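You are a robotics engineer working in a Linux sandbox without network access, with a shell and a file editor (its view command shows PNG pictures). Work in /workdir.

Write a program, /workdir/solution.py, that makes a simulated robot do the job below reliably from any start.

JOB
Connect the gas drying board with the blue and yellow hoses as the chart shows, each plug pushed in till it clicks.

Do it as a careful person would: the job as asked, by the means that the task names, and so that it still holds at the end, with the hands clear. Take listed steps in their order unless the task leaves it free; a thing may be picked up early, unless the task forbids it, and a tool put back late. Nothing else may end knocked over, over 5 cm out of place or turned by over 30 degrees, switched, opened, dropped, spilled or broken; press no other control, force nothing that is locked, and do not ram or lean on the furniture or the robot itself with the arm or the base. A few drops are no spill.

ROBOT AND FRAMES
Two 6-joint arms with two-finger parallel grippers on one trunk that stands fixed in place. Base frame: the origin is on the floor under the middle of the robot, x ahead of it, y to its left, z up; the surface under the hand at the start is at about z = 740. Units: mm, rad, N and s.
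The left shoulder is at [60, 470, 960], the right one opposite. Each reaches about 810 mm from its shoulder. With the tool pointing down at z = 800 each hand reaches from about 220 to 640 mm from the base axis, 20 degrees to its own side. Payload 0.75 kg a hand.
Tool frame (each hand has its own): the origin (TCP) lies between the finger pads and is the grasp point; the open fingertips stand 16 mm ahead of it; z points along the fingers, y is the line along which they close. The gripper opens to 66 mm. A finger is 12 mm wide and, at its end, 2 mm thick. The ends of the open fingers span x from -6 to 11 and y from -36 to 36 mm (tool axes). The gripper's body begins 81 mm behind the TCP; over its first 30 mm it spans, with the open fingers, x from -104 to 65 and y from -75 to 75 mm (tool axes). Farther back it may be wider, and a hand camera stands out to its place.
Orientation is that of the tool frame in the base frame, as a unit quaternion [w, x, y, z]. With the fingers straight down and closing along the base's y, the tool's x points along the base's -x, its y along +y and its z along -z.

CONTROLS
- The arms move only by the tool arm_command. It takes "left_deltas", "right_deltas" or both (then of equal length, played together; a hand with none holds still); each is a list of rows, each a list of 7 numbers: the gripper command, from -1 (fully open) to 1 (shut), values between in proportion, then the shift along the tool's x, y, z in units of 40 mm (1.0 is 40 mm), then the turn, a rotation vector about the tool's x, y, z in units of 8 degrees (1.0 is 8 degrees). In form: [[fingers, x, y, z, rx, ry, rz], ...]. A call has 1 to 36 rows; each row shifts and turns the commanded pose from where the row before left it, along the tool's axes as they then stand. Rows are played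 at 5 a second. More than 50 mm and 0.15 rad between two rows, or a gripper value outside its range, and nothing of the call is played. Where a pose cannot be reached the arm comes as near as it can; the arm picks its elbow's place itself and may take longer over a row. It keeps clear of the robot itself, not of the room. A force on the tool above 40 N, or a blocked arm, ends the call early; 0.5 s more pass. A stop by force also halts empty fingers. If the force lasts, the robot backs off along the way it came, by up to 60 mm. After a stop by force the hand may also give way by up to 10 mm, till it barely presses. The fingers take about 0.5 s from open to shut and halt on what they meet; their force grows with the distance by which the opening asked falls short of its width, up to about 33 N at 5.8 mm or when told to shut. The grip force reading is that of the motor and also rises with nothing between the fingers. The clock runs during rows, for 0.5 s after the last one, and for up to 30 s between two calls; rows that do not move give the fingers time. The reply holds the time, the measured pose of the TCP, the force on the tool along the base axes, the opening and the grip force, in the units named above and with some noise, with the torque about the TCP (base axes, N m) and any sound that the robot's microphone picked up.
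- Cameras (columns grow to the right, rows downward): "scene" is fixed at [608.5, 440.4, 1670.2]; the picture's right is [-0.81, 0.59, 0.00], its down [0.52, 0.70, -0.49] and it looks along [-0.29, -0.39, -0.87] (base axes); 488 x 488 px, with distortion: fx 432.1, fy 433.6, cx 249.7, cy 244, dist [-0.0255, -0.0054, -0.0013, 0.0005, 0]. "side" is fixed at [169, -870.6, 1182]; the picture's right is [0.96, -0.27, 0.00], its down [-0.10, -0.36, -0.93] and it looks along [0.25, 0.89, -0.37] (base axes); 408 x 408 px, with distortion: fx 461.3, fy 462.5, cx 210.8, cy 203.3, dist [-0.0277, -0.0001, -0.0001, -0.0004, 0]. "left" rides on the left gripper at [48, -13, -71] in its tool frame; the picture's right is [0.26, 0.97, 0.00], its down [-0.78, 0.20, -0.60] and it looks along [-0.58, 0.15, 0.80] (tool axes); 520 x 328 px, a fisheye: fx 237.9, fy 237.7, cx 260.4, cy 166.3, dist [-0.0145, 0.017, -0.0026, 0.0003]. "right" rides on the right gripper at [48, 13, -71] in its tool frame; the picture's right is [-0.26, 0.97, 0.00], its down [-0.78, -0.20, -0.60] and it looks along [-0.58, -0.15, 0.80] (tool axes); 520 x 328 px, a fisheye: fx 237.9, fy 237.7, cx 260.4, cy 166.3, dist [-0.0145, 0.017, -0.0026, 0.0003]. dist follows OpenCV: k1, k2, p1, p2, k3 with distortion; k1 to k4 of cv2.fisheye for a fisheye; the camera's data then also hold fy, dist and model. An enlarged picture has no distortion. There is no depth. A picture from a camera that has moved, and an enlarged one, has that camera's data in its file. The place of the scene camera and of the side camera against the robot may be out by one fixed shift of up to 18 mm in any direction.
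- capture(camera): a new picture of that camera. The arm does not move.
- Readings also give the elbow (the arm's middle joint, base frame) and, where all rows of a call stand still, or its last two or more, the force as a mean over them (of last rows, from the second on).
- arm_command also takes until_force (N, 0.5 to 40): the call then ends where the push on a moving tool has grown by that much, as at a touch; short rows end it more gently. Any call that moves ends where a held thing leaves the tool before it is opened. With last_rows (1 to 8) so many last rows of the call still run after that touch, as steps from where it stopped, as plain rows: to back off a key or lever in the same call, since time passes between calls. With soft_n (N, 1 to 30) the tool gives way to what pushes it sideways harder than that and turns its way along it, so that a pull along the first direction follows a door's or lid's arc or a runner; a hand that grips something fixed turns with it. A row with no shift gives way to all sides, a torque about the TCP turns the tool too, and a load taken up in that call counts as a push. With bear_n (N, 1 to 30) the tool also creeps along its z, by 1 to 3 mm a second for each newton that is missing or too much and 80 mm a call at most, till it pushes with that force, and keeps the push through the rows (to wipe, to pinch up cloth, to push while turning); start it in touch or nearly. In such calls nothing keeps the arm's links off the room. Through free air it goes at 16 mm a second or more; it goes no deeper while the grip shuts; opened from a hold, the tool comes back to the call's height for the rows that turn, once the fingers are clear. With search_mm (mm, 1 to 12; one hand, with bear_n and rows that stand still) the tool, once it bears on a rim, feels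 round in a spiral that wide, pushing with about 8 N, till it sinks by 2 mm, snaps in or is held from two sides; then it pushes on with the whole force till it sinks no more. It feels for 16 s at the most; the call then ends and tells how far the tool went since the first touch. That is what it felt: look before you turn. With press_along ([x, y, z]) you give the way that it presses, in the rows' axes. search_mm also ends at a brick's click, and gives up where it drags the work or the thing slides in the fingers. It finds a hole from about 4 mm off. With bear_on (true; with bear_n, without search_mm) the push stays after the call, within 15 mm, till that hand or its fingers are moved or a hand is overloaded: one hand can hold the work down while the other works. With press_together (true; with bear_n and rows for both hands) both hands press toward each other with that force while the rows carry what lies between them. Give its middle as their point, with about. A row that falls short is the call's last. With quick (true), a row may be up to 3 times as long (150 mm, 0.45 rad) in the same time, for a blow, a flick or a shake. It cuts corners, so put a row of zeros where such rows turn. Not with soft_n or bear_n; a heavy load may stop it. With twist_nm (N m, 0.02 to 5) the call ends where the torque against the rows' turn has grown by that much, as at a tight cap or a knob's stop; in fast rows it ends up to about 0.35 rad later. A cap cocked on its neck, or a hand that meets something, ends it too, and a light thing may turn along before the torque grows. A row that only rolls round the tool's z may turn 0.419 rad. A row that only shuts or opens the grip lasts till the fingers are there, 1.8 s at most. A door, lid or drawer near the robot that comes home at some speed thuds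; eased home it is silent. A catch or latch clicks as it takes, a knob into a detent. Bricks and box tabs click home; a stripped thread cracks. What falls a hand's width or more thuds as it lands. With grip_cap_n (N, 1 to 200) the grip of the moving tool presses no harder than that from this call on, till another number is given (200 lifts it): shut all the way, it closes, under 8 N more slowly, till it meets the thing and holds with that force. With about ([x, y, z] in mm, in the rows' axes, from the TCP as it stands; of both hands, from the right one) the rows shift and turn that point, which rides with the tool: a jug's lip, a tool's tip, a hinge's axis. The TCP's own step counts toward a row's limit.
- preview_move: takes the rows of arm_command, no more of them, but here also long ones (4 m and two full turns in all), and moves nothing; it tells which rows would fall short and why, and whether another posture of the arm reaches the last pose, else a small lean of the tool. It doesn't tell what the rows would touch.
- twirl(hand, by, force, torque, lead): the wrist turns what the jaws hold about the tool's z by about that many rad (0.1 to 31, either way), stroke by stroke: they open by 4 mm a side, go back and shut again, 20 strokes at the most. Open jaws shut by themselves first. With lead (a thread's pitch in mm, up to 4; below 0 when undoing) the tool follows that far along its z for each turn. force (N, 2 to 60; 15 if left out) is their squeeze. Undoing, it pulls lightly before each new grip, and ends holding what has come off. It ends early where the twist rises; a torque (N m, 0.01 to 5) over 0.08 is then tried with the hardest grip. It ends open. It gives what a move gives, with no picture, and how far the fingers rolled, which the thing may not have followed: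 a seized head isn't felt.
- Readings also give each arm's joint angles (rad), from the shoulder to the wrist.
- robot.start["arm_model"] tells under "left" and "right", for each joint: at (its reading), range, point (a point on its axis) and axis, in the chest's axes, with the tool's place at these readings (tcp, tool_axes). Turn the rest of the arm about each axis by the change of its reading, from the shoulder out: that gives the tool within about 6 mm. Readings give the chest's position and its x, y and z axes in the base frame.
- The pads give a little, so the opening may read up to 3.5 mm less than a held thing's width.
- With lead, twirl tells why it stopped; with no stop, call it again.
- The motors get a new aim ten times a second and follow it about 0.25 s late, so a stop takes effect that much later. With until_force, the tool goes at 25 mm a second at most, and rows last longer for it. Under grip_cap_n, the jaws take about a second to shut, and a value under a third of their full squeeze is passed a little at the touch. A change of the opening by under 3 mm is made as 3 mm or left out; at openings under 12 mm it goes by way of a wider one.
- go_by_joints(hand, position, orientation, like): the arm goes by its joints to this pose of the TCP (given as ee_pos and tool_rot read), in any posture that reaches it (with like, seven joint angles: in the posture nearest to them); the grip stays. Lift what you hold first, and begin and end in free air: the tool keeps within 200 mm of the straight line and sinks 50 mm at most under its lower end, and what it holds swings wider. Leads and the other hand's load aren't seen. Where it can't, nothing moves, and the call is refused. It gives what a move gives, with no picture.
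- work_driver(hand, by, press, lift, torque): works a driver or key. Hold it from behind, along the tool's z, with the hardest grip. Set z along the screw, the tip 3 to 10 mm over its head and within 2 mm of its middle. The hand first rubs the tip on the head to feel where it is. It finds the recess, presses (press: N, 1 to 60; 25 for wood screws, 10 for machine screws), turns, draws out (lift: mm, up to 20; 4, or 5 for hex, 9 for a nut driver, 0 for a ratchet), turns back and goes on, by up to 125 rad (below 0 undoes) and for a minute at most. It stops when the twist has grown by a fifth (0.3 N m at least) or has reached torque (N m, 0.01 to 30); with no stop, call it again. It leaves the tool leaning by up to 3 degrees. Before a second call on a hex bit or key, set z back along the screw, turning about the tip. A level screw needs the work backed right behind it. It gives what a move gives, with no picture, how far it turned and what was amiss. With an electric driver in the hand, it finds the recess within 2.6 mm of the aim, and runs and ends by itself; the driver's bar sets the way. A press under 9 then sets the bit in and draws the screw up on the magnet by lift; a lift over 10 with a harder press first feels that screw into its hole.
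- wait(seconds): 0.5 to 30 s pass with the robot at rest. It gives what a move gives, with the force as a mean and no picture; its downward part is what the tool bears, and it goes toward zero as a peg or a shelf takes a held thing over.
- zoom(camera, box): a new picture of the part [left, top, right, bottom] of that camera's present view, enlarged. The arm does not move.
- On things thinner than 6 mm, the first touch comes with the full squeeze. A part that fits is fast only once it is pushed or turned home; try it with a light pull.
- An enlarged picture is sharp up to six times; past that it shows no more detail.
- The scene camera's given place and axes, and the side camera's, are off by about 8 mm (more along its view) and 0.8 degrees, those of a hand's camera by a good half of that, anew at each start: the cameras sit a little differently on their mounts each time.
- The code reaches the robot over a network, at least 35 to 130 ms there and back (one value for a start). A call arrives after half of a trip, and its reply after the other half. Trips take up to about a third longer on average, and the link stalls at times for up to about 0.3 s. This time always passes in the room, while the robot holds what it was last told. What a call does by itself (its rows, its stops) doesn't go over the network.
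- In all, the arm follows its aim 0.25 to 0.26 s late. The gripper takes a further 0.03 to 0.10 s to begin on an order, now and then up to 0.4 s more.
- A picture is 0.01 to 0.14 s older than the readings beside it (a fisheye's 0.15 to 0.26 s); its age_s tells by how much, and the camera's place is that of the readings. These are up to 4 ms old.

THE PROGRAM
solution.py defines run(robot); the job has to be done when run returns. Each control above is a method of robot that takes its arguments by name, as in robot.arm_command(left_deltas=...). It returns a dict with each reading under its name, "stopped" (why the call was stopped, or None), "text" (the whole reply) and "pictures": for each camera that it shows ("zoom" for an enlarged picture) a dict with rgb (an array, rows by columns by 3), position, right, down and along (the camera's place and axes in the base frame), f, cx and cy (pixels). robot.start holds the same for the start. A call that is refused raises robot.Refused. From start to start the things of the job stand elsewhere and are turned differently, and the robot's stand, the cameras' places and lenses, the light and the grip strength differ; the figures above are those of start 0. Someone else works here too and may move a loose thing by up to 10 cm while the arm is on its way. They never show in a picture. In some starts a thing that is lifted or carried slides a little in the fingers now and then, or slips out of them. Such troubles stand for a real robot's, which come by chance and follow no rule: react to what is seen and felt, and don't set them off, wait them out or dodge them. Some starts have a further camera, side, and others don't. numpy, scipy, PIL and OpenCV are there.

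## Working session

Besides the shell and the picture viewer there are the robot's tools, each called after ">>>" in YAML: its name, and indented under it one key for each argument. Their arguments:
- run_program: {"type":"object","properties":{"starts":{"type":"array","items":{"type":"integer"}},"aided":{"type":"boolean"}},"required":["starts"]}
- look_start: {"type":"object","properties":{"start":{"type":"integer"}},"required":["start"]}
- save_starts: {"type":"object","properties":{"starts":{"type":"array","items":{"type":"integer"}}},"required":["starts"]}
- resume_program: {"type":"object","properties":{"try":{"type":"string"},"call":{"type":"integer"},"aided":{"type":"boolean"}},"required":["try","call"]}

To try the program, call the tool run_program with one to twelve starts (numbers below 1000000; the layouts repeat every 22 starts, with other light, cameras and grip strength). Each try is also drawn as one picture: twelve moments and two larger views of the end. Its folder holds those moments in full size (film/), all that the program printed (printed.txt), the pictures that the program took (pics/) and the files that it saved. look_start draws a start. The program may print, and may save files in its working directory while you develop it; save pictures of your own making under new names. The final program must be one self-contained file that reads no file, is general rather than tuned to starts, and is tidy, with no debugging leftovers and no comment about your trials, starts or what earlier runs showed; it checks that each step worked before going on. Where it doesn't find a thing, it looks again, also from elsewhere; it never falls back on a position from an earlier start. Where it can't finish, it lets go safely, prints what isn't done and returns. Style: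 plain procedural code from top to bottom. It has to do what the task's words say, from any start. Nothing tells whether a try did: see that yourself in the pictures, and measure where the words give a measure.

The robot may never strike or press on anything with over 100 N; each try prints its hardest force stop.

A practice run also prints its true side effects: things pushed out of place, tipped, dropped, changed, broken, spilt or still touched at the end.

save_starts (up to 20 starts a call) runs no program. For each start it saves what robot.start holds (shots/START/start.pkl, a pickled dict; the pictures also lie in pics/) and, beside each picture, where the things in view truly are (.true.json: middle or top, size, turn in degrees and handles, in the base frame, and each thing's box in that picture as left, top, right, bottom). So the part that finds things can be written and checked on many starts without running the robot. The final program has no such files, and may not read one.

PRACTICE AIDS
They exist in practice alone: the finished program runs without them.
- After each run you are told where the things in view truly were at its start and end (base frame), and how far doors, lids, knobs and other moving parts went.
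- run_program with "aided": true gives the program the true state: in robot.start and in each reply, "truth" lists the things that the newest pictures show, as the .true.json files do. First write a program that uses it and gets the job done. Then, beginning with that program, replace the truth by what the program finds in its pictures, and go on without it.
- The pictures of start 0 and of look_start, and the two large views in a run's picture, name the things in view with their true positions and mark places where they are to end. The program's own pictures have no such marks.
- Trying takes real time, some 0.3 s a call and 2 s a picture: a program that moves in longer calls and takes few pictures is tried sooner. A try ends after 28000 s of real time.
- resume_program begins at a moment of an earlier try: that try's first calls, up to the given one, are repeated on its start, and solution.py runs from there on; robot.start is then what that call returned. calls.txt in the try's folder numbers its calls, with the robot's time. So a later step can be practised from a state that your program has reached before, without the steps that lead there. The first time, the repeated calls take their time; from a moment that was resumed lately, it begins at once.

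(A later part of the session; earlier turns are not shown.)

```bash
cd /workdir && cat src/20_vision.py src/30_board.py src/35_calib.py
```

```text
# ---------------------------------------------------------------- pictures


def compose(*poses):
    position, frame = poses[0]
    for shift, spin in poses[1:]:
        position, frame = position + frame @ shift, frame @ spin
    return position, frame


def invert(pose):
    return -pose[1].T @ pose[0], pose[1].T


def apply(pose, points):
    return points @ pose[1].T + pose[0]


def nudge(change):
    """The pose for a shift (first three) and a small turn (last three)."""
    return np.asarray(change[:3], float), turn(change[3:6])


def make_view(hand, picture):
    rgb = picture["rgb"].astype(np.float32)
    smooth = cv2.GaussianBlur(rgb, (0, 0), 0.8)
    slopes = [cv2.Sobel(smooth, cv2.CV_32F, dx, 1 - dx, ksize=3) / 8 for dx in (1, 0)]
    tool = compose((picture["position"], picture_axes(picture)), invert(ARM[hand]["mount"]))
    return {
        "hand": hand,
        "rgb": rgb,
        "slopes": slopes,
        "level": cv2.GaussianBlur(rgb, (0, 0), 2) + 24,
        "focal": np.array([picture["f"], picture.get("fy", picture["f"])]),
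        "centre": np.array([picture["cx"], picture["cy"]]),
        "fisheye": picture["dist"] if picture.get("model") == "fisheye" else None,
        "read": ARM[hand]["read"],
        "finer": compose(invert(forward(hand, ARM[hand]["read"])), tool),
    }


def tool_of(view, errors=None):
    """Where the tool truly stood when the picture was taken."""
    return compose(forward(view["hand"], true_angles(view["hand"], view["read"], errors)), view["finer"])


def camera_of(view, errors=None):
    return compose(tool_of(view, errors), true_mount(view["hand"], errors))


def project(view, points):
    """Pixels of points that are given in the camera's axes."""
    flat = points[..., :2] / np.maximum(points[..., 2:], 1e-3)
    if view["fisheye"] is not None:
        across = np.maximum(np.linalg.norm(points[..., :2], axis=-1, keepdims=True), 1e-9)
        angle = np.arctan2(across, points[..., 2:])
        flat = points[..., :2] / across * angle * np.polyval(np.r_[1, view["fisheye"]][::-1], angle ** 2)
    return flat * view["focal"] + view["centre"]


def in_picture(view, pixels, margin=2):
    height, width = view["rgb"].shape[:2]
    return ((pixels > margin) & (pixels < np.array([width, height]) - 1 - margin)).all(axis=-1)


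def sample(image, pixels):
    """Values of the image at a two-dimensional array of pixels."""
    return cv2.remap(image, np.clip(pixels, -10, 10000).astype(np.float32), None, cv2.INTER_LINEAR)


def ramp(value, low, high):
    return np.clip((value - low) / (high - low), 0, 1)


def tints(rgb):
    """Red and blue against green, as logarithms."""
    level = np.log(rgb + 12)
    return level[..., 0] - level[..., 1], level[..., 2] - level[..., 1]


def look(robot, hand, point=None, half_angle=None):
    """A picture from the hand's camera: the whole view, or enlarged round a point in the camera's axes."""
    if point is None:
        return make_view(hand, robot.capture(camera=hand)["pictures"][hand])
    lens = ARM[hand]["lens"]
    middle, half = project(lens, point), half_angle * lens["focal"][0]
    size = np.array(lens["rgb"].shape[1::-1])
    middle = np.clip(middle, [half, 8], size - [half, 8])
    down = min(half, middle[1], size[1] - middle[1])
    box = np.r_[middle - [half, down], middle + [half, down]].round().astype(int)
    return make_view(hand, robot.zoom(camera=hand, box=box.tolist())["pictures"]["zoom"])


# ---------------------------------------------------------------- fitting outlines to pictures


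def stroke(start, end, step):
    """Points along a straight edge, each with the edge's direction."""
    start, end = np.asarray(start, float), np.asarray(end, float)
    count = max(1, int(np.linalg.norm(end - start) / step))
    shares = (np.arange(count)[:, None] + 0.5) / count
    return np.c_[start + shares * (end - start), np.tile(unit(end - start), (count, 1))]


def circle(height, radius, step):
    angles = np.linspace(0, 2 * np.pi, max(10, int(2 * np.pi * radius / step)), endpoint=False)
    c, s = np.cos(angles), np.sin(angles)
    return np.c_[radius * c, radius * s, height + 0 * c, -s, c, 0 * c]


def turned_outline(profile, rims, eye, step):
    """Edges seen from the eye of a round thing: its profile and its rims are (height, radius) pairs."""
    edges = [circle(height, radius, step) for height, radius in rims]
    for (z0, r0), (z1, r1) in zip(profile, profile[1:]):
        cosine = (r0 + (r1 - r0) / max(z1 - z0, 1e-6) * (eye[2] - z0)) / np.hypot(eye[0], eye[1])
        if z1 - z0 > 0.8 and abs(cosine) < 1:
            for side in (-1, 1):
                out = heading(azimuth_of(eye) + side * np.arccos(cosine))
                edges.append(stroke(r0 * out + z0 * UP, r1 * out + z1 * UP, step))
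    edges = np.vstack(edges)
    probes = edges[:, None, :3] + unit(eye - edges[:, :3])[:, None] * np.array([1, 2, 4, 7, 11, 16])[:, None]
    heights, radii = np.array(profile).T
    inside = np.hypot(probes[..., 0], probes[..., 1]) < np.interp(probes[..., 2], heights, radii, 0, 0) - 0.2
    return edges[~inside.any(axis=1)]


def block_outline(low, high, rounding, eye, step):
    """The outline of a block with rounded edges against what lies behind it, without its foot."""
    ends = np.array([low, high], float) + np.array([[rounding], [-rounding]])
    edges = [np.zeros((0, 6))]
    for along, i, j in itertools.product(range(3), (0, 1), (0, 1)):
        a, b = [axis for axis in range(3) if axis != along]
        facing = [(eye[axis] - ends[k, axis]) * (2 * k - 1) > rounding for axis, k in ((a, i), (b, j))]
        if facing[0] == facing[1] or (b == 2 and j == 0):
            continue
        pair = ends.copy()
        pair[:, a], pair[:, b] = ends[i, a], ends[j, b]
        out = unit(np.cross(np.eye(3)[along], eye - pair[0]))
        out *= np.sign(out[a] * (2 * i - 1) + out[b] * (2 * j - 1))
        edges.append(stroke(pair[0] + rounding * out, pair[1] + rounding * out, step))
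    return np.vstack(edges)


def moved(edges, pose):
    return np.c_[apply(pose, edges[:, :3]), edges[:, 3:6] @ pose[1].T]


def edge_pixels(view, edges):
    """Pixels of edge points in the camera's axes, and the directions across the edges there."""
    pixels = project(view, edges[:, :3])
    along = unit(project(view, edges[:, :3] + 0.1 * edges[:, 3:6]) - pixels)
    return pixels, np.c_[-along[:, 1], along[:, 0]]


def edge_strength(view, pixels, normals):
    """From 0 to 1: how clear an edge runs across these normals at these pixels, and its steepness."""
    gx, gy = [sample(slope, pixels) for slope in view["slopes"]]
    gain = 1 / np.square(np.maximum(sample(view["level"], pixels), 24))
    across = np.square(gx * normals[..., :1] + gy * normals[..., 1:])
    contrast = np.sqrt((across * gain).sum(axis=-1))
    agreement = np.square(contrast) / (((gx * gx + gy * gy) * gain).sum(axis=-1) + 1e-9)
    return agreement ** 4 * contrast / (contrast + 0.05), np.sqrt(across.sum(axis=-1))


def find_edges(view, pixels, normals, reach):
    """For each point the offset along its normal of the likeliest edge, and how clear that is."""
    offsets = np.arange(-np.ceil(2 * reach) - 1, np.ceil(2 * reach) + 2) / 2
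    places = pixels[:, None] + offsets[:, None] * normals[:, None]
    clear, steep = edge_strength(view, places, normals[:, None])
    peak = (steep[:, 1:-1] >= steep[:, :-2]) & (steep[:, 1:-1] > steep[:, 2:])
    merit = peak * clear[:, 1:-1] * steep[:, 1:-1] ** 0.4 * np.exp(-np.square(offsets[1:-1] / reach))
    rows, best = np.arange(len(pixels)), merit.argmax(axis=1) + 1
    before, at, after = steep[rows, best - 1], steep[rows, best], steep[rows, best + 1]
    finer = 0.25 * (after - before) / np.maximum(2 * at - before - after, 1e-6)
    return offsets[best] + np.clip(finer, -0.5, 0.5), clear[rows, best] * (merit.max(axis=1) > 0)


def fit_outline(views, outline, place, spread, reaches, start=None):
    """Fit the unknowns x of place(view, x), a thing's pose in the camera, to the edges in the views.

    Gives x, the information that the pictures hold on it, and the share of the outline that was found.
    """
    x = np.zeros(len(spread)) if start is None else np.array(start, float)
    prior, steps = np.diag(1 / np.square(spread)), np.diag(spread) * 1e-3
    for reach in reaches:
        slopes, offsets, clear = [], [], []
        for view in views:
            pose = place(view, x)
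            edges = outline(view, invert(pose)[0])
            pixels, normals = edge_pixels(view, moved(edges, pose))
            seen = in_picture(view, pixels, reach) & (apply(pose, edges[:, :3])[:, 2] > 20)
            if not seen.any():
                continue
            points, pixels, normals = edges[seen, :3], pixels[seen], normals[seen]
            shifts = [project(view, apply(place(view, x + step), points)) - pixels for step in steps]
            slopes.append((np.array(shifts) * normals).sum(axis=-1).T / np.diag(steps))
            offset, strength = find_edges(view, pixels, normals, reach)
            offsets.append(offset)
            clear.append(strength)
        if not slopes:
            return x, 0 * prior, 0.0
        slopes, offsets, clear = np.vstack(slopes), np.concatenate(offsets), np.concatenate(clear)
        change = np.zeros(len(x))
        for scale in reach * np.array([1.0, 0.6, 0.4, 0.3, 0.3]):
            near = 1 / np.square(1 + np.square((offsets - slopes @ change) / (1.5 * scale)))
            weighted = slopes.T * (clear * near / (4 + scale ** 2))
            change = np.linalg.solve(weighted @ slopes + prior, weighted @ offsets - prior @ x)
        x = x + change
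    return x, weighted @ slopes, float(np.mean((clear > 0.25) & (np.abs(offsets - slopes @ change) < 0.5 * reach)))


def best_shift(view, edges, reach):
    """The shift in pixels that lays these edges, in the camera's axes, best on the picture, and its score."""
    pixels, normals = edge_pixels(view, edges)
    seen = in_picture(view, pixels, -reach / 2) & (edges[:, 2] > 20)
    if seen.sum() < 8:
        return np.zeros(2), 0.0
    line = np.arange(-reach, reach + 0.1, 1.5)
    shifts = np.array(list(itertools.product(line, line)))
    clear = edge_strength(view, pixels[seen][:, None] + shifts, normals[seen][:, None])[0].mean(axis=0)
    best = np.argmax(clear * (1 - 0.15 * np.square(shifts / reach).sum(axis=1)))
    return shifts[best], float(clear[best])


# ---------------------------------------------------------------- the board

# Board axes: x toward the chart, y to the left, z up from the table, origin between the front sockets.
FRONT_TOP, REAR_TOP, REAR_ROW = 49.3, 104.1, 90.0
MODULES = {
    "AIR": ((0.0, 135.0, FRONT_TOP), ("A", "B")),
    "METER": ((0.0, 45.0, FRONT_TOP), ("IN", "OUT")),
    "FILTER": ((0.0, -45.0, FRONT_TOP), ("IN", "OUT")),
    "OUTLET": ((0.0, -135.0, FRONT_TOP), ("OVEN", "CELL")),
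    "SILICA": ((REAR_ROW, 100.0, REAR_TOP), ("IN", "OUT")),
    "CARBON": ((REAR_ROW, 0.0, REAR_TOP), ("IN", "OUT")),
    "SIEVE": ((REAR_ROW, -100.0, REAR_TOP), ("IN", "OUT")),
}
SOCKETS = {name + " " + port: np.array(top) + [0, side * 17.0, 0]
           for name, (top, ports) in MODULES.items() for port, side in zip(ports, (1, -1))}
RING = [(-8.3, 9.15), (-0.85, 9.15)]
RING_RIMS = [RING[1], (0.2, 3.42)]
TOWER = [(9.0, 27.6), (19.6, 27.6), (19.6, 23.05), (80.0, 23.05)]


def module_block(name):
    """The low and the high corner of a module's block."""
    x, y, z = MODULES[name][0]
    return np.array([[x - 39.9, y - 32.85, 9.0 if z < REAR_TOP else 80.0], [x + 15.7, y + 32.85, z - 8.3]])


def module_outline(name, eye):
    top, ports = MODULES[name]
    step = max(0.8, np.linalg.norm(eye - top) / 130)
    edges = [block_outline(*module_block(name), 2.8, eye, 2.5 * step)]
    if eye[2] > top[2] + 5:
        for socket in (SOCKETS[name + " " + port] for port in ports):
            edges.append(moved(turned_outline(RING, RING_RIMS, eye - socket, step), (socket, np.eye(3))))
    if top[2] == REAR_TOP and eye[2] < REAR_TOP + 30:
        foot = np.array([top[0] - 12.2, top[1], 0])
        edges.append(moved(turned_outline(TOWER, TOWER[0:3:2], eye - foot, 3 * step), (foot, np.eye(3))))
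    return np.vstack(edges)


def board_outline(view, eye):
    return np.vstack([module_outline(name, eye) for name in MODULES])


def top_view(view, height, xs, ys):
    """The picture laid flat on a level plane: rows along the base's x, columns along its y."""
    grid = np.stack(np.broadcast_arrays(xs[:, None], ys[None, :], height), axis=-1)
    return sample(view["rgb"], project(view, apply(invert(camera_of(view)), grid)))


def board_guesses(view):
    """Poses of the board at which the front modules' colours lie in their row, nearest to the robot first."""
    xs, ys = np.arange(220.0, 720, 3), np.arange(-420.0, 480, 3)
    red, blue = tints(top_view(view, TABLE_Z + FRONT_TOP - 8, xs, ys))
    colours = {
        "AIR": ramp(red, 0.6, 1.0) * ramp(blue, -0.5, -0.25),
        "METER": ramp(-red, 0.1, 0.3) * ramp(blue, -0.35, -0.2) * ramp(-blue, -0.3, -0.1),
        "FILTER": ramp(red, 0.1, 0.25) * ramp(blue, 0.1, 0.3),
        "OUTLET": ramp(-red, 0.1, 0.3) * ramp(-blue, 0.2, 0.35),
    }
    colours = {name: cv2.GaussianBlur(map_.astype(np.float32), (0, 0), 5) for name, map_ in colours.items()}
    yaws, scores = np.arange(-45, 46, 2) * DEG, []
    for yaw in yaws:
        shifts = {name: about_z(yaw) @ (np.array(MODULES[name][0]) + [-14, 0, 0]) / 3 for name in colours}
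        parts = [ndimage.shift(colours[name], -shifts[name][:2], order=1) for name in colours]
        scores.append(np.prod(np.array(parts) + 0.01, axis=0) ** 0.25)
    scores = np.array(scores)
    peaks = np.argwhere((scores == ndimage.maximum_filter(scores, (len(yaws), 25, 25))) & (scores > 0.15))
    return [(np.array([xs[i], ys[j], TABLE_Z]), about_z(yaws[k])) for k, i, j in sorted(peaks, key=lambda p: p[1])]


def match_modules(view, guess, spread, slack):
    """The nudge in the camera's axes that best agrees with where each module, taken by itself, is seen."""
    x = np.zeros(6)
    for reach_mm in (slack, max(0.35 * slack, 1.5)):
        pose = compose(nudge(x), guess)
        points, found, weights = [], [], []
        for name, (top, _) in MODULES.items():
            middle = apply(pose, np.array(top))
            if middle[2] > 30 and in_picture(view, project(view, middle), -20):
                reach = np.clip(reach_mm * view["focal"][0] / np.linalg.norm(middle), 3, 45)
                shift, score = best_shift(view, moved(module_outline(name, invert(pose)[0]), pose), reach)
                points.append(top)
                found.append(project(view, middle) + shift)
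                weights.append(ramp(score, 0.15, 0.4))
        if not points:
            break

        def misses(x):
            pixels = project(view, apply(compose(nudge(x), guess), np.array(points)))
            return np.r_[((pixels - found) * np.array(weights)[:, None]).ravel() / 1.5, x / spread]

        for scale in (10, 2):
            x = least_squares(misses, x, x_scale=spread, loss="cauchy", f_scale=scale).x
    return x


def fit_board(view, board, slack, lean):
    """The board's pose in the camera, where the camera may be out by slack (mm) and lean (rad).

    Gives that pose, the information on a nudge of it, and the share of the outline that was found.
    """
    guess, spread = compose(invert(camera_of(view)), board), np.repeat([slack, lean], 3)
    x, information, share = fit_outline([view], board_outline, lambda _, x: compose(nudge(x), guess), spread,
                                        (4, 3, 2.5, 2), match_modules(view, guess, spread, slack))
    return compose(nudge(x), guess), information, share


# ---------------------------------------------------------------- calibrating the arms on the board


def board_at(place):
    return np.array([place[0], place[1], TABLE_Z]), about_z(place[2])


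def sighting_miss(sighting, errors, place):
    shift, spin = compose(invert(camera_of(sighting, errors)), board_at(place), invert(sighting["board"]))
    return np.r_[shift, rotvec_of(spin)]


def calibrate(view, pose, information):
    """Add a sighting of the board, and fit both arms' errors and the board's place to all sightings."""
    hand, count = view["hand"], len(ERROR_SPREAD)
    spread = np.r_[ERROR_SPREAD, ERROR_SPREAD, 100, 100, 1]
    own = {"left": slice(0, count), "right": slice(count, -3)}
    x = np.r_[ARM["left"]["errors"], ARM["right"]["errors"], WORLD["place"]]
    noise = np.linalg.inv(information + np.diag(np.repeat([1e-4, 1.0], 3))) + np.diag(np.repeat([0.6, 0.003], 3) ** 2)
    new = {"hand": hand, "read": view["read"], "finer": view["finer"], "board": pose,
           "trust": np.linalg.cholesky(np.linalg.inv(noise)).T}
    WORLD["sightings"].append(new)

    def miss(sighting, x):
        return sighting["trust"] @ sighting_miss(sighting, x[own[sighting["hand"]]], x[-3:])

    new["slopes"] = np.array([miss(new, x + step) - miss(new, x) for step in np.diag(spread) * 1e-4]).T * 1e4
    slopes = np.vstack([sighting["slopes"] for sighting in WORLD["sightings"]])
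    prior = np.r_[np.ones(2 * count), np.zeros(3)]
    for scale in (100, 6, 4):
        misses = np.array([miss(sighting, x) for sighting in WORLD["sightings"]])
        weighted = slopes.T * np.repeat(1 / np.hypot(1, np.linalg.norm(misses, axis=1) / scale), 6)
        x = x - spread * np.linalg.solve(weighted @ slopes + np.diag(prior), weighted @ misses.ravel() + prior * x / spread)
    ARM["left"]["errors"], ARM["right"]["errors"], WORLD["place"] = x[own["left"]], x[own["right"]], x[-3:]
    WORLD["board"] = board_at(x[-3:])


FINGER = np.array([[-10.8, 2.5, -10.0], [-1.7, -0.1, 15.1], [8.2, 0.4, 16.8], [12.9, 13.8, -10.0]])


def seat_camera(view):
    """Learn where the camera sits on its hand from the outline of the open fingers."""
    hand = view["hand"]
    corners = [(FINGER + [0, ARM[hand]["width"] / 2, 0]) * [1, side, 1] for side in (1, -1)]
    edges = np.vstack([stroke(a, b, 1.0)[1:-1] for finger in corners for a, b in zip(finger, finger[1:])])
    guess = invert(ARM[hand]["mount"])
    shifts = np.array(list(itertools.product(range(-11, 12), range(-11, 12), range(-10, 11, 2))))
    pixels = project(view, apply(guess, edges[:, :3])[:, None] + shifts)
    normals = edge_pixels(view, moved(edges, guess))[1][:, None]
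    dark = np.log(sample(view["level"], pixels).sum(axis=-1) + 1)
    outward = np.repeat([-1, 1], len(edges) // 2)[:, None, None] * normals
    step = np.log(sample(view["level"], pixels + 3 * outward).sum(axis=-1) + 1) - dark
    start = shifts[np.argmax((edge_strength(view, pixels, normals)[0] * (step > 0)).mean(axis=0))]
    x, _, share = fit_outline([view], lambda *_: edges, lambda _, x: compose(nudge(x), guess),
                              np.repeat([6.0, 0.012], 3), (5, 4, 3, 2, 2), np.r_[start, 0, 0, 0])
    if share > 0.6:
        ARM[hand]["seatings"].append(x)
        ARM[hand]["seat"] = invert(compose(nudge(np.median(ARM[hand]["seatings"], axis=0)), guess))
    note("seat", hand, x, share)


def sight_board(view):
    """Measure the board in a picture and learn from it; gives its pose in the camera, or None."""
    count = sum(sighting["hand"] == view["hand"] for sighting in WORLD["sightings"])
    slack, lean = (28, 0.05) if count < 2 else (14, 0.025) if count < 4 else (6, 0.012)
    pose, information, share = fit_board(view, WORLD["board"], slack, lean)
    if share < 0.35:
        return None
    calibrate(view, pose, information)
    return pose
```

```bash
cd /workdir && cat src/40_plug.py src/50_room.py src/60_survey.py
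```

```text
# ---------------------------------------------------------------- plugs

# Plug axes: origin in the middle of the coloured body, z from the nose toward the hose.
PLUG = [(-26.05, 1.75), (-24.05, 3.0), (-13.05, 3.0), (-13.05, 5.9), (-12.0, 6.93), (12.0, 6.93), (13.05, 5.9),
        (13.05, 4.45), (23.05, 2.9)]
PLUG_RIMS = [PLUG[k] for k in (0, 3, 5, 6, 8)]
TIP = np.array([0, 0, -26.0])
PLUG_RADIUS = 7.0
# Places along and across a plug, and how much its colour there speaks for it.
PLUG_PATTERN = np.array(
    [(a, b, 1 / 15) for a in (-11, -5.5, 0, 5.5, 11) for b in (-4.5, 0, 4.5)]
    + [(a, b, -0.08) for a in (-9, 0, 9) for b in (-10, 10)]
    + [(a, b, -0.08) for a in (-18.5, 18.5) for b in (-5.5, 5.5)]
    + [(a, 0, -0.06) for a in (-20, -24, -31)]
    + [(a, 0, 0.05) for a in (27, 30, 33)])
BRASS_PATTERN = np.array([(a, 0, 0.08) for a in (17, 20)] + [(a, 0, -0.06) for a in (-18, -21, -24)])


def frame_along(axis, across):
    """The frame with this z axis and its x axis nearest to the direction across."""
    z = unit(axis)
    y = unit(np.cross(z, across))
    return np.array([np.cross(y, z), y, z]).T


def colour_map(rgb, colour):
    red, blue = tints(rgb)
    if colour == "blue":
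        return ramp(blue - red, 0.3, 0.6) * ramp(blue, 0.05, 0.2) * ramp(-red, 0.05, 0.2)
    if colour == "brass":
        return ramp(-blue, 0.35, 0.6) * ramp(red, 0.05, 0.15)
    return ramp(-blue, 0.6, 1.0) * ramp(-red, -0.55, -0.4)


def plug_outline(view, eye):
    return turned_outline(PLUG, PLUG_RIMS, eye, 0.7)


def value_at(view, image, points):
    """Values of a map of the picture at points that are given in the camera's axes."""
    pixels = project(view, points)
    return ndimage.map_coordinates(image, [pixels[..., 1], pixels[..., 0]], order=1)


def plug_scores(view, colour, middles, axes):
    """For each axis and each middle, how much the picture looks as if a plug were there."""
    to_camera = invert(camera_of(view))
    seen, scores = apply(to_camera, middles)[:, None], np.zeros((len(axes), len(middles)))
    for image, spots in ((colour_map(view["rgb"], colour), PLUG_PATTERN),
                         (colour_map(view["rgb"], "brass"), BRASS_PATTERN)):
        for row, axis in zip(scores, axes @ to_camera[1].T):
            row += value_at(view, image, seen + spots[:, :1] * axis + spots[:, 1:2] * unit(np.cross(axis, seen))) @ spots[:, 2]
    return scores


def plug_guesses(view, colour, middles, axes, least):
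    """Of all these middles and axes, the pairs at which a plug seems to be, the likeliest first."""
    seen = apply(invert(camera_of(view)), middles)
    coloured = value_at(view, colour_map(view["rgb"], colour), seen) > 0.3
    middles, seen = middles[coloured], seen[coloured]
    scores = plug_scores(view, colour, middles, axes)
    scores, best, rays, guesses = scores.max(axis=0), scores.argmax(axis=0), unit(seen), []
    while len(scores) and scores.max() > least and len(guesses) < 12:
        k = scores.argmax()
        guesses.append((middles[k], axes[best[k]]))
        scores[np.linalg.norm(rays - rays[k], axis=1) * np.linalg.norm(seen[k]) < 12] = 0
    return guesses


def fit_plug(views, plug, spread, reaches):
    """Fit a plug's pose to pictures; spread tells how far it may shift along its axes and turn about its x and y."""
    seen = {id(view): compose(invert(camera_of(view)), plug) for view in views}
    x, _, share = fit_outline(views, plug_outline, lambda view, x: compose(seen[id(view)], nudge(np.r_[x, 0])),
                              np.array(spread, float), reaches)
    return compose(plug, nudge(np.r_[x, 0])), share


def plugs_on_table(view, colour, around, extent):
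    """Poses of the plugs of this colour that lie within the extent of a place, each with its x axis up."""
    xs, ys = [np.arange(around[k] - extent[k], around[k] + extent[k], 1.5) for k in (0, 1)]
    middles = np.stack(np.broadcast_arrays(xs[:, None], ys, TABLE_Z + PLUG_RADIUS), axis=-1).reshape(-1, 3)
    axes = np.array([heading(angle * DEG) for angle in range(0, 360, 10)])
    plugs = []
    for middle, axis in plug_guesses(view, colour, middles, axes, 0.75):
        scale = view["focal"][0] / np.linalg.norm(middle - camera_of(view)[0])
        reaches = np.geomspace(max(2.5 * scale, 2.5), 2, 4)
        plugs.append(fit_plug([view], (middle, frame_along(axis, UP)), (1.5, 3, 3, 0.15, 0.03), reaches)[0])
    return plugs


def fallen_plugs(views, colour):
    """Poses of the plugs of this colour that lie loose on or near the board, from pictures from several sides."""
    grid = np.mgrid[-170:170:3, -200:201:3, 7:125:3].reshape(3, -1).T
    for socket in WORLD["plugged"]:
        grid = grid[np.linalg.norm((grid - SOCKETS[socket] - 10 * UP) * [1, 1, 0.4], axis=1) > 12]
    middles = apply(WORLD["board"], grid)
    votes = [value_at(view, cv2.erode(colour_map(view["rgb"], colour), np.ones((3, 3))),
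                      apply(invert(camera_of(view)), middles)) for view in views]
    middles = middles[np.mean(votes, axis=0) > 0.45]
    axes = np.array([about_z(azimuth) @ about_y(tilt)[:, 2] for tilt in np.arange(10, 180, 20) * DEG
                     for azimuth in np.arange(0, 2 * np.pi, 0.35 / np.sin(tilt))])
    scores = np.mean([np.maximum(plug_scores(view, colour, middles, axes), 0) for view in views], axis=0)
    scores, best, plugs = scores.max(axis=0), scores.argmax(axis=0), []
    while len(scores) and scores.max() > 0.62:
        k = scores.argmax()
        guess = middles[k], frame_along(axes[best[k]], UP)
        plug, share = fit_plug(views, guess, (3, 3, 3, 0.2, 0.2), (5, 4, 3, 2, 2))
        if share > 0.33:
            note("fallen", apply(invert(WORLD["board"]), plug[0]), plug[1][:, 2], scores[k], share)
            plugs.append(plug)
        scores[np.linalg.norm(middles - middles[k], axis=1) < 20] = 0
    return plugs


# ---------------------------------------------------------------- keeping clear

# Balls (x, y, z, radius) that fill the gripper, in tool axes.
GRIPPER = np.array([
    (0, 0, -28, 20), (0, -16, -52, 26), (0, 16, -52, 26),
    (0, -58, -84, 22), (0, -22, -84, 24), (0, 22, -84, 24), (0, 58, -84, 22),
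    (54, -13, -84, 15), (54, 13, -84, 15), (-50, 0, -105, 24), (-90, 0, -108, 30),
    (0, 0, -125, 40), (0, 0, -165, 38)], float)
# The robot's own stand takes up the room behind this x and under this z.
STAND = np.array([130.0, 900.0])


def arm_balls(hand, q):
    """Centres and radii of balls that fill the gripper and the forearm."""
    elbow, wrist, _, frame = chain(hand, q)
    gripper = wrist + (GRIPPER[:, :3] + [0, 0, ARM[hand]["tool"]]) @ frame.T
    return np.r_[gripper, np.linspace(wrist, elbow, 6)], np.r_[GRIPPER[:, 3], np.full(6, 36.0)]


def obstacles():
    """Low and high corners, in board axes, of the modules, the plugs that are in, and the chart."""
    boxes = [module_block(name) * [[1, 1, 0], [1, 1, 1]] for name in MODULES]
    boxes += [SOCKETS[name] + [[-8, -8, -10], [8, 8, 42 if name in WORLD["plugged"] else 0]] for name in SOCKETS]
    return np.array(boxes + [[[170 + 0.3 * z, -150, z], [400, 150, z + 115]] for z in (0, 115, 230)])


def room_round(points):
    """Each point's distance from the robot's stand, the table and the things on it."""
    local, boxes = apply(invert(WORLD["board"]), points)[:, None], obstacles()
    gaps = np.linalg.norm(np.maximum(np.maximum(boxes[:, 0] - local, local - boxes[:, 1]), 0), axis=-1)
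    stand = np.linalg.norm(np.maximum(points[:, ::2] - STAND, 0), axis=1)
    return np.min([gaps.min(axis=1), stand, points[:, 2] - TABLE_Z], axis=0)


def room_left(hand, q):
    """The least room round the gripper's body and the forearm."""
    centres, radii = arm_balls(hand, q)
    return np.min(room_round(centres) - radii)


def posture(hand, position, frame):
    """Joint angles for a pose that keeps the arm well away from its singular postures, or None."""
    q = inverse(hand, np.asarray(position, float), frame)
    if q is None or q[4] < 0.3 or q[2] - ARM[hand]["crank"] < 0.45 or abs(q[3]) > 2.3:
        return None
    return q


def parked(hand):
    return inverse(hand, np.array([340.0, SIDE[hand] * 380, 1050]), tool_frame(0, 0))


def reach(hand, position, frame):
    """Joint angles at or near a pose on the way, drawn in and pointed down as far as need be."""
    inward, downward = unit((ARM[hand]["shoulder"] - position) * [1, 1, 0]), np.cross(frame[:, 2], -UP)
    changes = itertools.product(range(-100, 300, 10), np.linspace(0, 1, 11))
    for pull, dip in sorted(changes, key=lambda change: abs(change[0]) + 150 * change[1]):
        q = posture(hand, position + pull * inward, turn(dip * downward) @ frame)
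        if q is not None:
            return q
    return angles_now(hand)


def raised(hand, height):
    """Joint angles with the hand straight over where it is, at least this high above the table."""
    position, frame = pose_now(hand)
    return reach(hand, np.r_[position[:2], max(position[2], TABLE_Z + height)], frame)


def park(robot, hand):
    """Take a hand up and out to its own side."""
    if np.abs(angles_now(hand) - parked(hand)).max() > 0.1:
        go(robot, {hand: raised(hand, 250)}, {hand: parked(hand)})
        if np.abs(ARM[hand]["command"] - ARM[hand]["read"]).max() > 0.06:
            note("adrift", hand, ARM[hand]["command"] - ARM[hand]["read"])
            reset_command(robot, hand, ARM[hand]["command"])


def come_down_to(robot, hand, position, frame):
    """Take a hand over what stands on the table, and down to a pose; tells whether it got there."""
    over = reach(hand, np.r_[position[:2], TABLE_Z + 250], frame)
    return follow(robot, hand, [raised(hand, 250), over, reach(hand, position, frame)], 25)


def aimed(hand, target, frame, distance):
    """Joint angles at which the camera sees the target from this distance, just ahead of the fingertips."""
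    sight = ARM[hand]["mount"][0] + distance * np.array([-0.19, SIDE[hand] * 0.05, 0.98])
    return posture(hand, target - frame @ sight, frame)


def look_at(robot, hand, point, half_angle):
    """An enlarged picture round a point of the base frame."""
    camera = compose(pose_now(hand), true_mount(hand))
    return look(robot, hand, apply(invert(camera), point), half_angle)


# ---------------------------------------------------------------- the survey


def find_board(robot):
    """Look for the board from above, from one place after another."""
    for hand, x, y in (("left", 370, 70), ("left", 310, 30), ("right", 340, -90), ("left", 430, 150)):
        above = inverse(hand, np.array([x, y, 1060.0]), tool_frame(0, 0))
        park(robot, OTHER[hand])
        go(robot, {hand: above})
        view = look(robot, hand)
        seat_camera(view)
        for guess in board_guesses(view):
            WORLD["board"], WORLD["place"] = guess, np.r_[guess[0][:2], azimuth_of(guess[1][:, 0])]
            if sight_board(view) is not None:
                return True
    return False


def calibrate_arm(robot, hand):
    """Look at the board from several sides; tells whether it was seen often enough."""
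    side, seen = SIDE[hand], 0
    park(robot, OTHER[hand])
    for azimuth, tilt, roll, distance in ((30, 20, 0, 350), (75, 15, 0, 300), (50, 40, 25, 260), (15, 45, 0, 270),
                                          (-15, 25, 0, 280), (-60, -15, 0, 300), (45, 25, -25, 300), (60, 30, 0, 350)):
        frame = tool_frame(-side * azimuth * DEG, tilt * DEG) @ about_z(side * roll * DEG)
        options = [aimed(hand, apply(WORLD["board"], np.array([30.0, side * y, 70])), frame, distance)
                   for y in (30, 80, 130, 180)]
        options = [q for q in options if q is not None and room_left(hand, q) > 40]
        if options and seen < 6:
            go(robot, {hand: options[0]})
            view = look(robot, hand)
            seat_camera(view)
            seen += sight_board(view) is not None
    return seen >= 3


def survey(robot):
    """Find the board afresh and calibrate both arms on it; tells whether that worked."""
    WORLD["sightings"] = []
    for hand in HANDS:
        set_opening(hand, FULL_OPENING)
    if find_board(robot) and all(calibrate_arm(robot, hand) for hand in HANDS):
        return True
    print("The board was not found.")
    return False


def look_over_board(robot):
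    """Pictures of the board from the front and from above, each with the board's pose in its camera."""
    sights = []
    for hand in HANDS:
        side = SIDE[hand]
        park(robot, OTHER[hand])
        set_opening(hand, FULL_OPENING)
        for slant, tilt, across in ((10, 40, 80), (45, 35, 40), (20, 15, 30)):
            target = apply(WORLD["board"], np.array([40.0, side * across, 90]))
            q = aimed(hand, target, tool_frame(WORLD["place"][2] - side * slant * DEG, tilt * DEG), 300)
            if q is not None and go(robot, {hand: q}):
                view = look_at(robot, hand, target, 0.6)
                sights.append((view, sight_board(view) or compose(invert(camera_of(view)), WORLD["board"])))
        park(robot, hand)
    return sights


def off_the_board(point):
    x, y, _ = apply(invert(WORLD["board"]), point)
    return x < -55 or abs(y) > (180 if x < 130 else 150)


def look_over_hoses(robot, hand, colour, ahead, aside):
    """The plugs of this colour that lie round a place on this hand's side of the board."""
    side = SIDE[hand]
    middle = WORLD["board"][0] + [ahead, side * aside, 0]
    options = [aimed(hand, middle - [back, 0, 0], tool_frame(side * 90 * DEG, -10 * DEG), 330)
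               for back in (0, 40, -40, 80, 120, 160)]
    options = [q for q in options if q is not None]
    if not options:
        return []
    go(robot, {hand: raised(hand, 200)})
    set_opening(hand, FULL_OPENING)
    go(robot, {hand: options[0]})
    plugs = plugs_on_table(look_at(robot, hand, middle, 0.72), colour, middle, (290, 170))
    note("plugs", hand, colour, *[np.r_[plug[0][:2], azimuth_of(plug[1][:, 2]) / DEG] for plug in plugs])
    return [plug for plug in plugs if off_the_board(plug[0])]
```

```bash
cd /workdir && cat src/70_pick.py src/80_insert.py
```

```text
# ---------------------------------------------------------------- taking plugs

# A held plug points 55 degrees from the fingers toward the camera, which then sees its nose.
GRIP_TILT = 55 * DEG
GRIP_AXIS = -np.array([np.sin(GRIP_TILT), 0, np.cos(GRIP_TILT)])
GRIP = np.array([2.0, 0, 8.5]) - 3 * GRIP_AXIS, frame_along(GRIP_AXIS, [0, 0, -1])


def grasp_pose(middle, axis, across):
    """The tool's pose for holding a plug, with the hand on the side that across points to."""
    return compose((middle, frame_along(axis, across)), invert(GRIP))


def table_grasps(hand, plug):
    """Ways to take a lying plug as (cost, twist, lean), the straightest first."""
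    grasps = []
    for twist, lean in itertools.product(np.arange(-30, 31, 5) * DEG, np.arange(-20, 21, 5) * DEG):
        position, frame = table_grasp(plug, twist, lean)
        low, high = posture(hand, position, frame), posture(hand, position + 70 * UP, frame)
        if low is not None and high is not None and room_left(hand, low) > 0:
            grasps.append((np.hypot(twist, 0.8 * lean), twist, lean))
    return sorted(grasps)


def table_grasp(plug, twist, lean):
    axis = heading(azimuth_of(plug[1][:, 2]) + twist)
    return grasp_pose(plug[0], axis, turn(lean * axis) @ UP)


def see_again(robot, hand, plug, colour, extent):
    """The plug of this colour that lies nearest to where one was seen, or None."""
    view = look_at(robot, hand, plug[0], 0.45)
    found = plugs_on_table(view, colour, plug[0], (extent, extent))
    return min(found, key=lambda pose: np.linalg.norm(pose[0] - plug[0]), default=None)


def misses_at(plug):
    """How often a plug could not be taken from this place."""
    return sum(np.linalg.norm(plug[0] - place) < 15 for place in WORLD["missed"])


def holds_plug(hand):
    return 10.5 < ARM[hand]["width"] < 15.5


def close_on_plug(robot, hand, opening):
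    """Shut the fingers, and open them again unless a plug is between them."""
    grip(robot, hand, 0)
    ARM[hand]["held"] = GRIP
    note("closed", hand, ARM[hand]["width"])
    if not holds_plug(hand):
        grip(robot, hand, opening)
    return holds_plug(hand)


def pick_up(robot, hand, plug, colour):
    """Take a plug from the table; tells whether it is in the fingers."""
    set_opening(hand, 32)
    for height, extent in ((65, 30), (22, 12)):
        grasps = table_grasps(hand, plug)
        if not grasps:
            return False
        _, twist, lean = grasps[0]
        position, frame = table_grasp(plug, twist, lean)
        if height > 50:
            arrived = go(robot, {hand: reach(hand, position + height * UP, frame)})
        else:
            arrived = line_up(robot, hand, (position + height * UP, frame), -UP)
        plug = see_again(robot, hand, plug, colour, extent) if arrived else None
        if plug is None:
            return False
    set_opening(hand, 22 + 22 * abs(np.sin(twist)))
    if steer(robot, hand, GRIP[0], plug[0] + 10 * UP, table_grasp(plug, twist, lean)[1], -UP, 0.9) > 3:
        return False
    advance(robot, hand, GRIP[0], -UP, apply(pose_now(hand), GRIP[0])[2] - plug[0][2] - 0.3)
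    note("down", apply(pose_now(hand), GRIP[0]) - plug[0], ARM[hand]["force"])
    if not close_on_plug(robot, hand, 27):
        return False
    position, frame = pose_now(hand)
    go(robot, {hand: reach(hand, position + 35 * UP, frame)}, speed=12)
    see_held(robot, hand)
    return holds_plug(hand)


def held_outline(view, eye):
    """A plug's outline without the flanks that the fingers touch."""
    edges = plug_outline(view, eye)
    return edges[(np.hypot(edges[:, 0], edges[:, 1]) < 6.5) | (np.abs(edges[:, 2] - 1.4) > 10.4)]


def fit_held(view):
    """Find how the plug sits in the fingers; tells whether it was seen there."""
    hand = view["hand"]
    last = compose(invert(true_mount(hand)), ARM[hand]["held"])
    shifts = np.array([(x, y, z) for x in range(-6, 7, 2) for y in (-0.5, 0, 0.5) for z in np.arange(-12, 12.1, 0.4)])
    best = (0, last)
    for lean in np.arange(-30, 31, 6) * DEG:
        pose = last[0], last[1] @ about_y(lean)
        edges = moved(held_outline(view, invert(pose)[0]), pose)
        pixels = project(view, edges[:, None, :3] + shifts @ last[1].T)
        scores = edge_strength(view, pixels, edge_pixels(view, edges)[1][:, None])[0].mean(axis=0)
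        scores *= 1 - 0.3 * abs(lean) - 0.01 * np.linalg.norm(shifts, axis=1)
        if scores.max() > best[0]:
            best = scores.max(), (pose[0] + last[1] @ shifts[scores.argmax()], pose[1])
    x, _, share = fit_outline([view], held_outline, lambda _, x: compose(best[1], nudge(np.r_[x, 0])),
                              np.array([2, 0.6, 2, 0.015, 0.07]), (4, 3, 2.5, 2, 2))
    if share > 0.35:
        ARM[hand]["held"] = compose(true_mount(hand), best[1], nudge(np.r_[x, 0]))
    note("held", hand, share, best[0], *in_grip(hand))
    return share > 0.35


def in_grip(hand):
    """The held plug's shift and turn from where it is best held."""
    shift, spin = compose(invert(GRIP), ARM[hand]["held"])
    return shift, rotvec_of(spin)


def see_held(robot, hand):
    return holds_plug(hand) and fit_held(look_at(robot, hand, apply(pose_now(hand), GRIP[0]), 0.45))


def hanging_plug(view, colour, around, extent):
    """The pose of the plug that hangs within the extent of a place, with its x axis toward the camera, or None."""
    eye = camera_of(view)[0]
    back, distance = heading(azimuth_of(eye - around)), np.linalg.norm(eye - around)
    line = np.arange(-extent, extent + 1, 1.5)
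    depths = np.linspace(-extent, extent, 2 * int(np.ceil(extent / distance / 0.1)) + 1)
    middles = around + np.array(list(itertools.product(depths, line, line))) @ np.array([back, np.cross(UP, back), UP])
    axes = np.array([turn(lean * DEG * back) @ UP for lean in range(-64, 65, 8)])
    guesses = plug_guesses(view, colour, middles, axes, 0.7)[:3]
    if not guesses:
        return None
    reaches = np.geomspace(max(2.5 * view["focal"][0] / distance, 2.5), 2, 5)

    def best_fit(starts, scales):
        fits = [fit_plug([view], (eye + scale * (middle - eye), frame_along(axis, back)),
                         (0.06 * distance, 3, 3, 0.15, 0.15), reaches) for middle, axis in starts for scale in scales]
        fits = [(plug, share * (np.linalg.norm(plug[0] - around) < 1.3 * extent + 20)) for plug, share in fits]
        return max(fits, key=lambda fit: fit[1])

    starts = [(around, UP)] + [(middle, lean) for middle, axis in guesses for lean in (axis, UP)]
    plug, share = best_fit(starts, (0.76, 0.84, 0.92, 1, 1.1))
    first = share
    if share < 0.65:
        # On a kinked hose the plug also leans toward the camera or away from it.
        starts = [(middle, turn(lean * unit(np.cross(axis, middle - eye))) @ axis)
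                  for middle, axis in [(plug[0], plug[1][:, 2]), *guesses[:2]] for lean in (-0.6, -0.3, 0, 0.3, 0.6)]
        plug, share = best_fit(starts, (0.85, 1, 1.15))
        plug, share = best_fit([(plug[0], plug[1][:, 2])], (0.95, 1, 1.05))
    note("hanging", len(guesses), first, share, plug[0], plug[1][:, 2])
    return plug if share > 0.45 else None


def hanging_grasp(hand, plug, azimuth):
    """The tool's pose for taking a hanging plug; the fingers put right some of what it leans to their sides."""
    ahead, aside, up = about_z(-azimuth) @ plug[1][:, 2]
    aside -= np.clip(aside, -0.3, 0.3)
    for share in np.linspace(1, 0, 6):
        position, frame = grasp_pose(plug[0], about_z(azimuth) @ [share * ahead, share * aside, up], -heading(azimuth))
        ends = [posture(hand, position - back * heading(azimuth), frame) for back in (0, 65)]
        if all(q is not None and room_left(hand, q) > 0 for q in ends):
            break
    return position, frame


def easy_azimuth(hand, place, wanted):
    """The azimuth nearest to the wanted one from which the hand comes easily to an upright plug."""
    def cost(azimuth):
        ends = [posture(hand, *upright(GRIP, place + TIP - back * heading(azimuth), azimuth)) for back in (0, 70)]
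        return np.inf if any(q is None for q in ends) else abs(azimuth - wanted) + 4 * max(0.65 - min(q[4] for q in ends), 0)

    return min([wanted, *np.arange(-100, 101, 5) * DEG], key=cost)


def find_hanging(robot, hand, place, colour, azimuth):
    """Look for a plug that hangs near a place, from a little higher and then from elsewhere."""
    set_opening(hand, FULL_OPENING)
    for back, aside, higher in ((110, 0, 30), (130, 45, 50), (130, -45, 20)):
        tip = place + TIP - back * heading(azimuth) + aside * heading(azimuth + np.pi / 2) + higher * UP
        if not go(robot, {hand: reach(hand, *upright(GRIP, tip, azimuth))}) or not holds_plug(OTHER[hand]):
            break
        plug = hanging_plug(look_at(robot, hand, place, 0.55), colour, place, 75)
        if plug is not None:
            return plug
    return None


def close_in(robot, hand, plug, colour, azimuth):
    """Come up to a hanging plug until two looks at it agree; gives its pose, or None."""
    set_opening(hand, 36)
    for back, extent in ((50, 24), (20, 14), (20, 14), (20, 14)):
        position, frame = hanging_grasp(hand, plug, azimuth)
        if not line_up(robot, hand, (position - back * heading(azimuth), frame), heading(azimuth)):
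            break
        last, plug = plug, hanging_plug(look_at(robot, hand, plug[0], 0.45), colour, plug[0], extent)
        if plug is None or (back < 30 and np.linalg.norm(plug[0] - last[0]) < 5):
            return plug
    return None


def catch(robot, hand, place, colour):
    """Take the plug that hangs near this place; tells whether it is in the fingers."""
    azimuth = easy_azimuth(hand, place, -SIDE[hand] * 30 * DEG)
    plug = find_hanging(robot, hand, place, colour, azimuth)
    plug = plug and close_in(robot, hand, plug, colour, azimuth)
    if plug is None:
        return False
    if steer(robot, hand, GRIP[0], plug[0], hanging_grasp(hand, plug, azimuth)[1], heading(azimuth), 1.3) > 4:
        return False
    if close_on_plug(robot, hand, 36):
        see_held(robot, hand)
    return holds_plug(hand)


# ---------------------------------------------------------------- plugging in


def socket_place(socket):
    return apply(WORLD["board"], SOCKETS[socket])


def upright(held, tip, azimuth):
    """The tool's pose that has a held plug upright with its tip at this place."""
    return compose((tip - TIP, frame_along(UP, -heading(azimuth))), invert(held))


def socket_approaches(hand, socket, held=GRIP):
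    """Azimuths from which this hand can fill a socket as (cost, azimuth), the easiest first."""
    ways = []
    for slant in np.arange(-60, 61, 5) * DEG:
        azimuth = WORLD["place"][2] + slant
        low, high = [posture(hand, *upright(held, socket_place(socket) + z * UP, azimuth)) for z in (-14, 60)]
        if low is not None and high is not None and room_left(hand, low) > 0:
            bend, wrist = low[2] - ARM[hand]["crank"], min(low[4], high[4])
            cost = slant ** 2 + 2 * ramp(-bend, -1.0, -0.45) + ramp(-wrist, -0.6, -0.3) + ramp(-room_left(hand, low), -8, 0)
            ways.append((cost, azimuth))
    return sorted(ways)


def held_tip(hand):
    return apply(ARM[hand]["held"], TIP)


def tip_now(hand):
    return apply(pose_now(hand), held_tip(hand))


def socket_in(view, socket):
    """A socket's place as the arm that took this picture has it."""
    board = sight_board(view)
    note("socket", socket, board is not None)
    return socket_place(socket) if board is None else apply(compose(camera_of(view), board), SOCKETS[socket])


def sight_socket(robot, hand, socket):
    """Look at the held plug and the socket together; gives the socket's place, or None if the plug isn't seen."""
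    view = look_at(robot, hand, tip_now(hand), 0.6)
    place = socket_in(view, socket)
    if not holds_plug(hand) or not fit_held(view):
        return None
    note("tip", tip_now(hand) - place)
    return place


STIFFNESS = np.array([70, 240, 240, 60, 60, 9]) * 1000.0
GENTLY = (8, 11, 13, 15)
FIRMLY = (8, 13, 18, 22, 25, 28, 31, 34)
# Heights of a plug's tip over its socket's rim.
IN_HOLE, STANDING, HOME = -2.5, -6.0, -13.0


def command(robot, hand, angles):
    """Take the command straight to these joint readings, wherever the arm itself gets."""
    step = angles - ARM[hand]["command"]
    return step_on(robot, hand, step, np.abs(step).max() / 0.012, rest=3)


def wiggle(robot, hand):
    """Turn the held plug to and fro about its axis, which frees it and the joints from their friction."""
    (position, frame), pivot = pose_now(hand), tip_now(hand)
    spins = [about_z(4 * DEG * np.sin(phase)) for phase in np.linspace(0, 2 * np.pi, 13)]
    path = [inverse(hand, pivot + spin @ (position - pivot), spin @ frame) for spin in spins]
    if any(q is None for q in path):
        return True
    return play(robot, {hand: ARM[hand]["command"] + np.array(path[1:]) - path[0]}, rest=3)


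def bear(robot, hand, place, direction, forces, lowest=-np.inf):
    """Bend the soft joints so that the held plug bears along a socket's axis with one force after another.

    It ends at a click, at the lowest height, or where the nose is not in the hole; then the joints are eased.
    """
    arm, first, clicks = ARM[hand], tip_now(hand), WORLD["clicks"]
    start, slopes, push = arm["command"], jacobian(hand, first), np.zeros(3)
    follow = np.linalg.solve(slopes, np.r_[direction, 0, 0, 0])
    for force in forces:
        felt = arm["force"]
        push += np.clip(force + felt @ direction, 0, 7) * direction + 0.5 * (felt - np.clip(felt, -2, 2)) * [1, 1, 0]
        gone = (tip_now(hand) - first) @ direction
        played = command(robot, hand, start + gone * follow + slopes[:3].T @ push / STIFFNESS)
        note("bear", force, arm["force"], tip_now(hand) - place, WORLD["clicks"] - clicks)
        if played and force >= 18 and WORLD["clicks"] == clicks and (tip_now(hand) - place)[2] < IN_HOLE:
            played = wiggle(robot, hand)
            note("wiggle", force, arm["force"], tip_now(hand) - place, WORLD["clicks"] - clicks)
        height = (tip_now(hand) - place)[2]
        if not played or WORLD["clicks"] > clicks or height < lowest or (force > 12 and height > IN_HOLE):
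            break
    command(robot, hand, arm["read"] + arm["sag"])


def set_in(robot, hand, socket, azimuth):
    """Bring the nose of the held plug down into a socket from above; gives the socket's place, or None."""
    if not line_up(robot, hand, upright(ARM[hand]["held"], socket_place(socket) + 15 * UP, azimuth), -UP):
        return None
    for height, tolerance in ((8, 1.0), (2.5, 0.6)):
        place = sight_socket(robot, hand, socket)
        if place is None:
            return None
        frame = upright(ARM[hand]["held"], place, azimuth)[1]
        aside = steer(robot, hand, held_tip(hand), place + height * UP, frame, -UP, tolerance)
        note("steer", aside, tip_now(hand) - place)
    if aside > 1.6 or not advance(robot, hand, held_tip(hand), -UP, (tip_now(hand) - place)[2] + 7):
        return None
    note("sunk", tip_now(hand) - place, ARM[hand]["force"])
    return place


def draw_back(robot, hand):
    """Open the fingers a little and draw them back along themselves."""
    grip(robot, hand, 27)
    position, frame = pose_now(hand)
    go(robot, {hand: reach(hand, position - 80 * frame[:, 2], frame)}, speed=20)


def take_standing(robot, hand, socket, depth, azimuth):
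    """Take the plug that stands this deep in a socket, from near by; gives the socket's place, or None."""
    position, frame = upright(GRIP, socket_place(socket) + depth * UP, azimuth)
    set_opening(hand, 27)
    if not line_up(robot, hand, (position - 22 * frame[:, 2], frame), frame[:, 2]):
        return None
    place = socket_in(look_at(robot, hand, socket_place(socket), 0.6), socket)
    if steer(robot, hand, GRIP[0], place + depth * UP - TIP, frame, frame[:, 2], 1.0) > 3:
        return None
    if not close_on_plug(robot, hand, 27):
        return None
    WORLD["standing"] = None
    see_held(robot, hand)
    return place


def regrip(robot, hand, socket, azimuth):
    """Take a new hold of the plug if it stands in the socket; gives the socket's place, or None."""
    place = sight_socket(robot, hand, socket)
    if place is None or (tip_now(hand) - place)[2] > STANDING:
        return None
    WORLD["standing"] = hand, socket, max((tip_now(hand) - place)[2], HOME + 3)
    grip(robot, hand, 27)
    return take_standing(robot, *WORLD["standing"], azimuth)


def plug_in(robot, hand, socket, azimuth):
    """Push the held plug into a socket from above it; tells whether it clicked, else it is drawn out again."""
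    clicks = WORLD["clicks"]
    place = set_in(robot, hand, socket, azimuth)
    for direction in (-UP, -UP, -UP, UP):
        if place is None or WORLD["clicks"] > clicks:
            break
        bear(robot, hand, place, direction, FIRMLY)
        if direction[2] < 0 and WORLD["clicks"] == clicks:
            place = regrip(robot, hand, socket, azimuth)
    return WORLD["clicks"] > clicks and holds_plug(hand)
```

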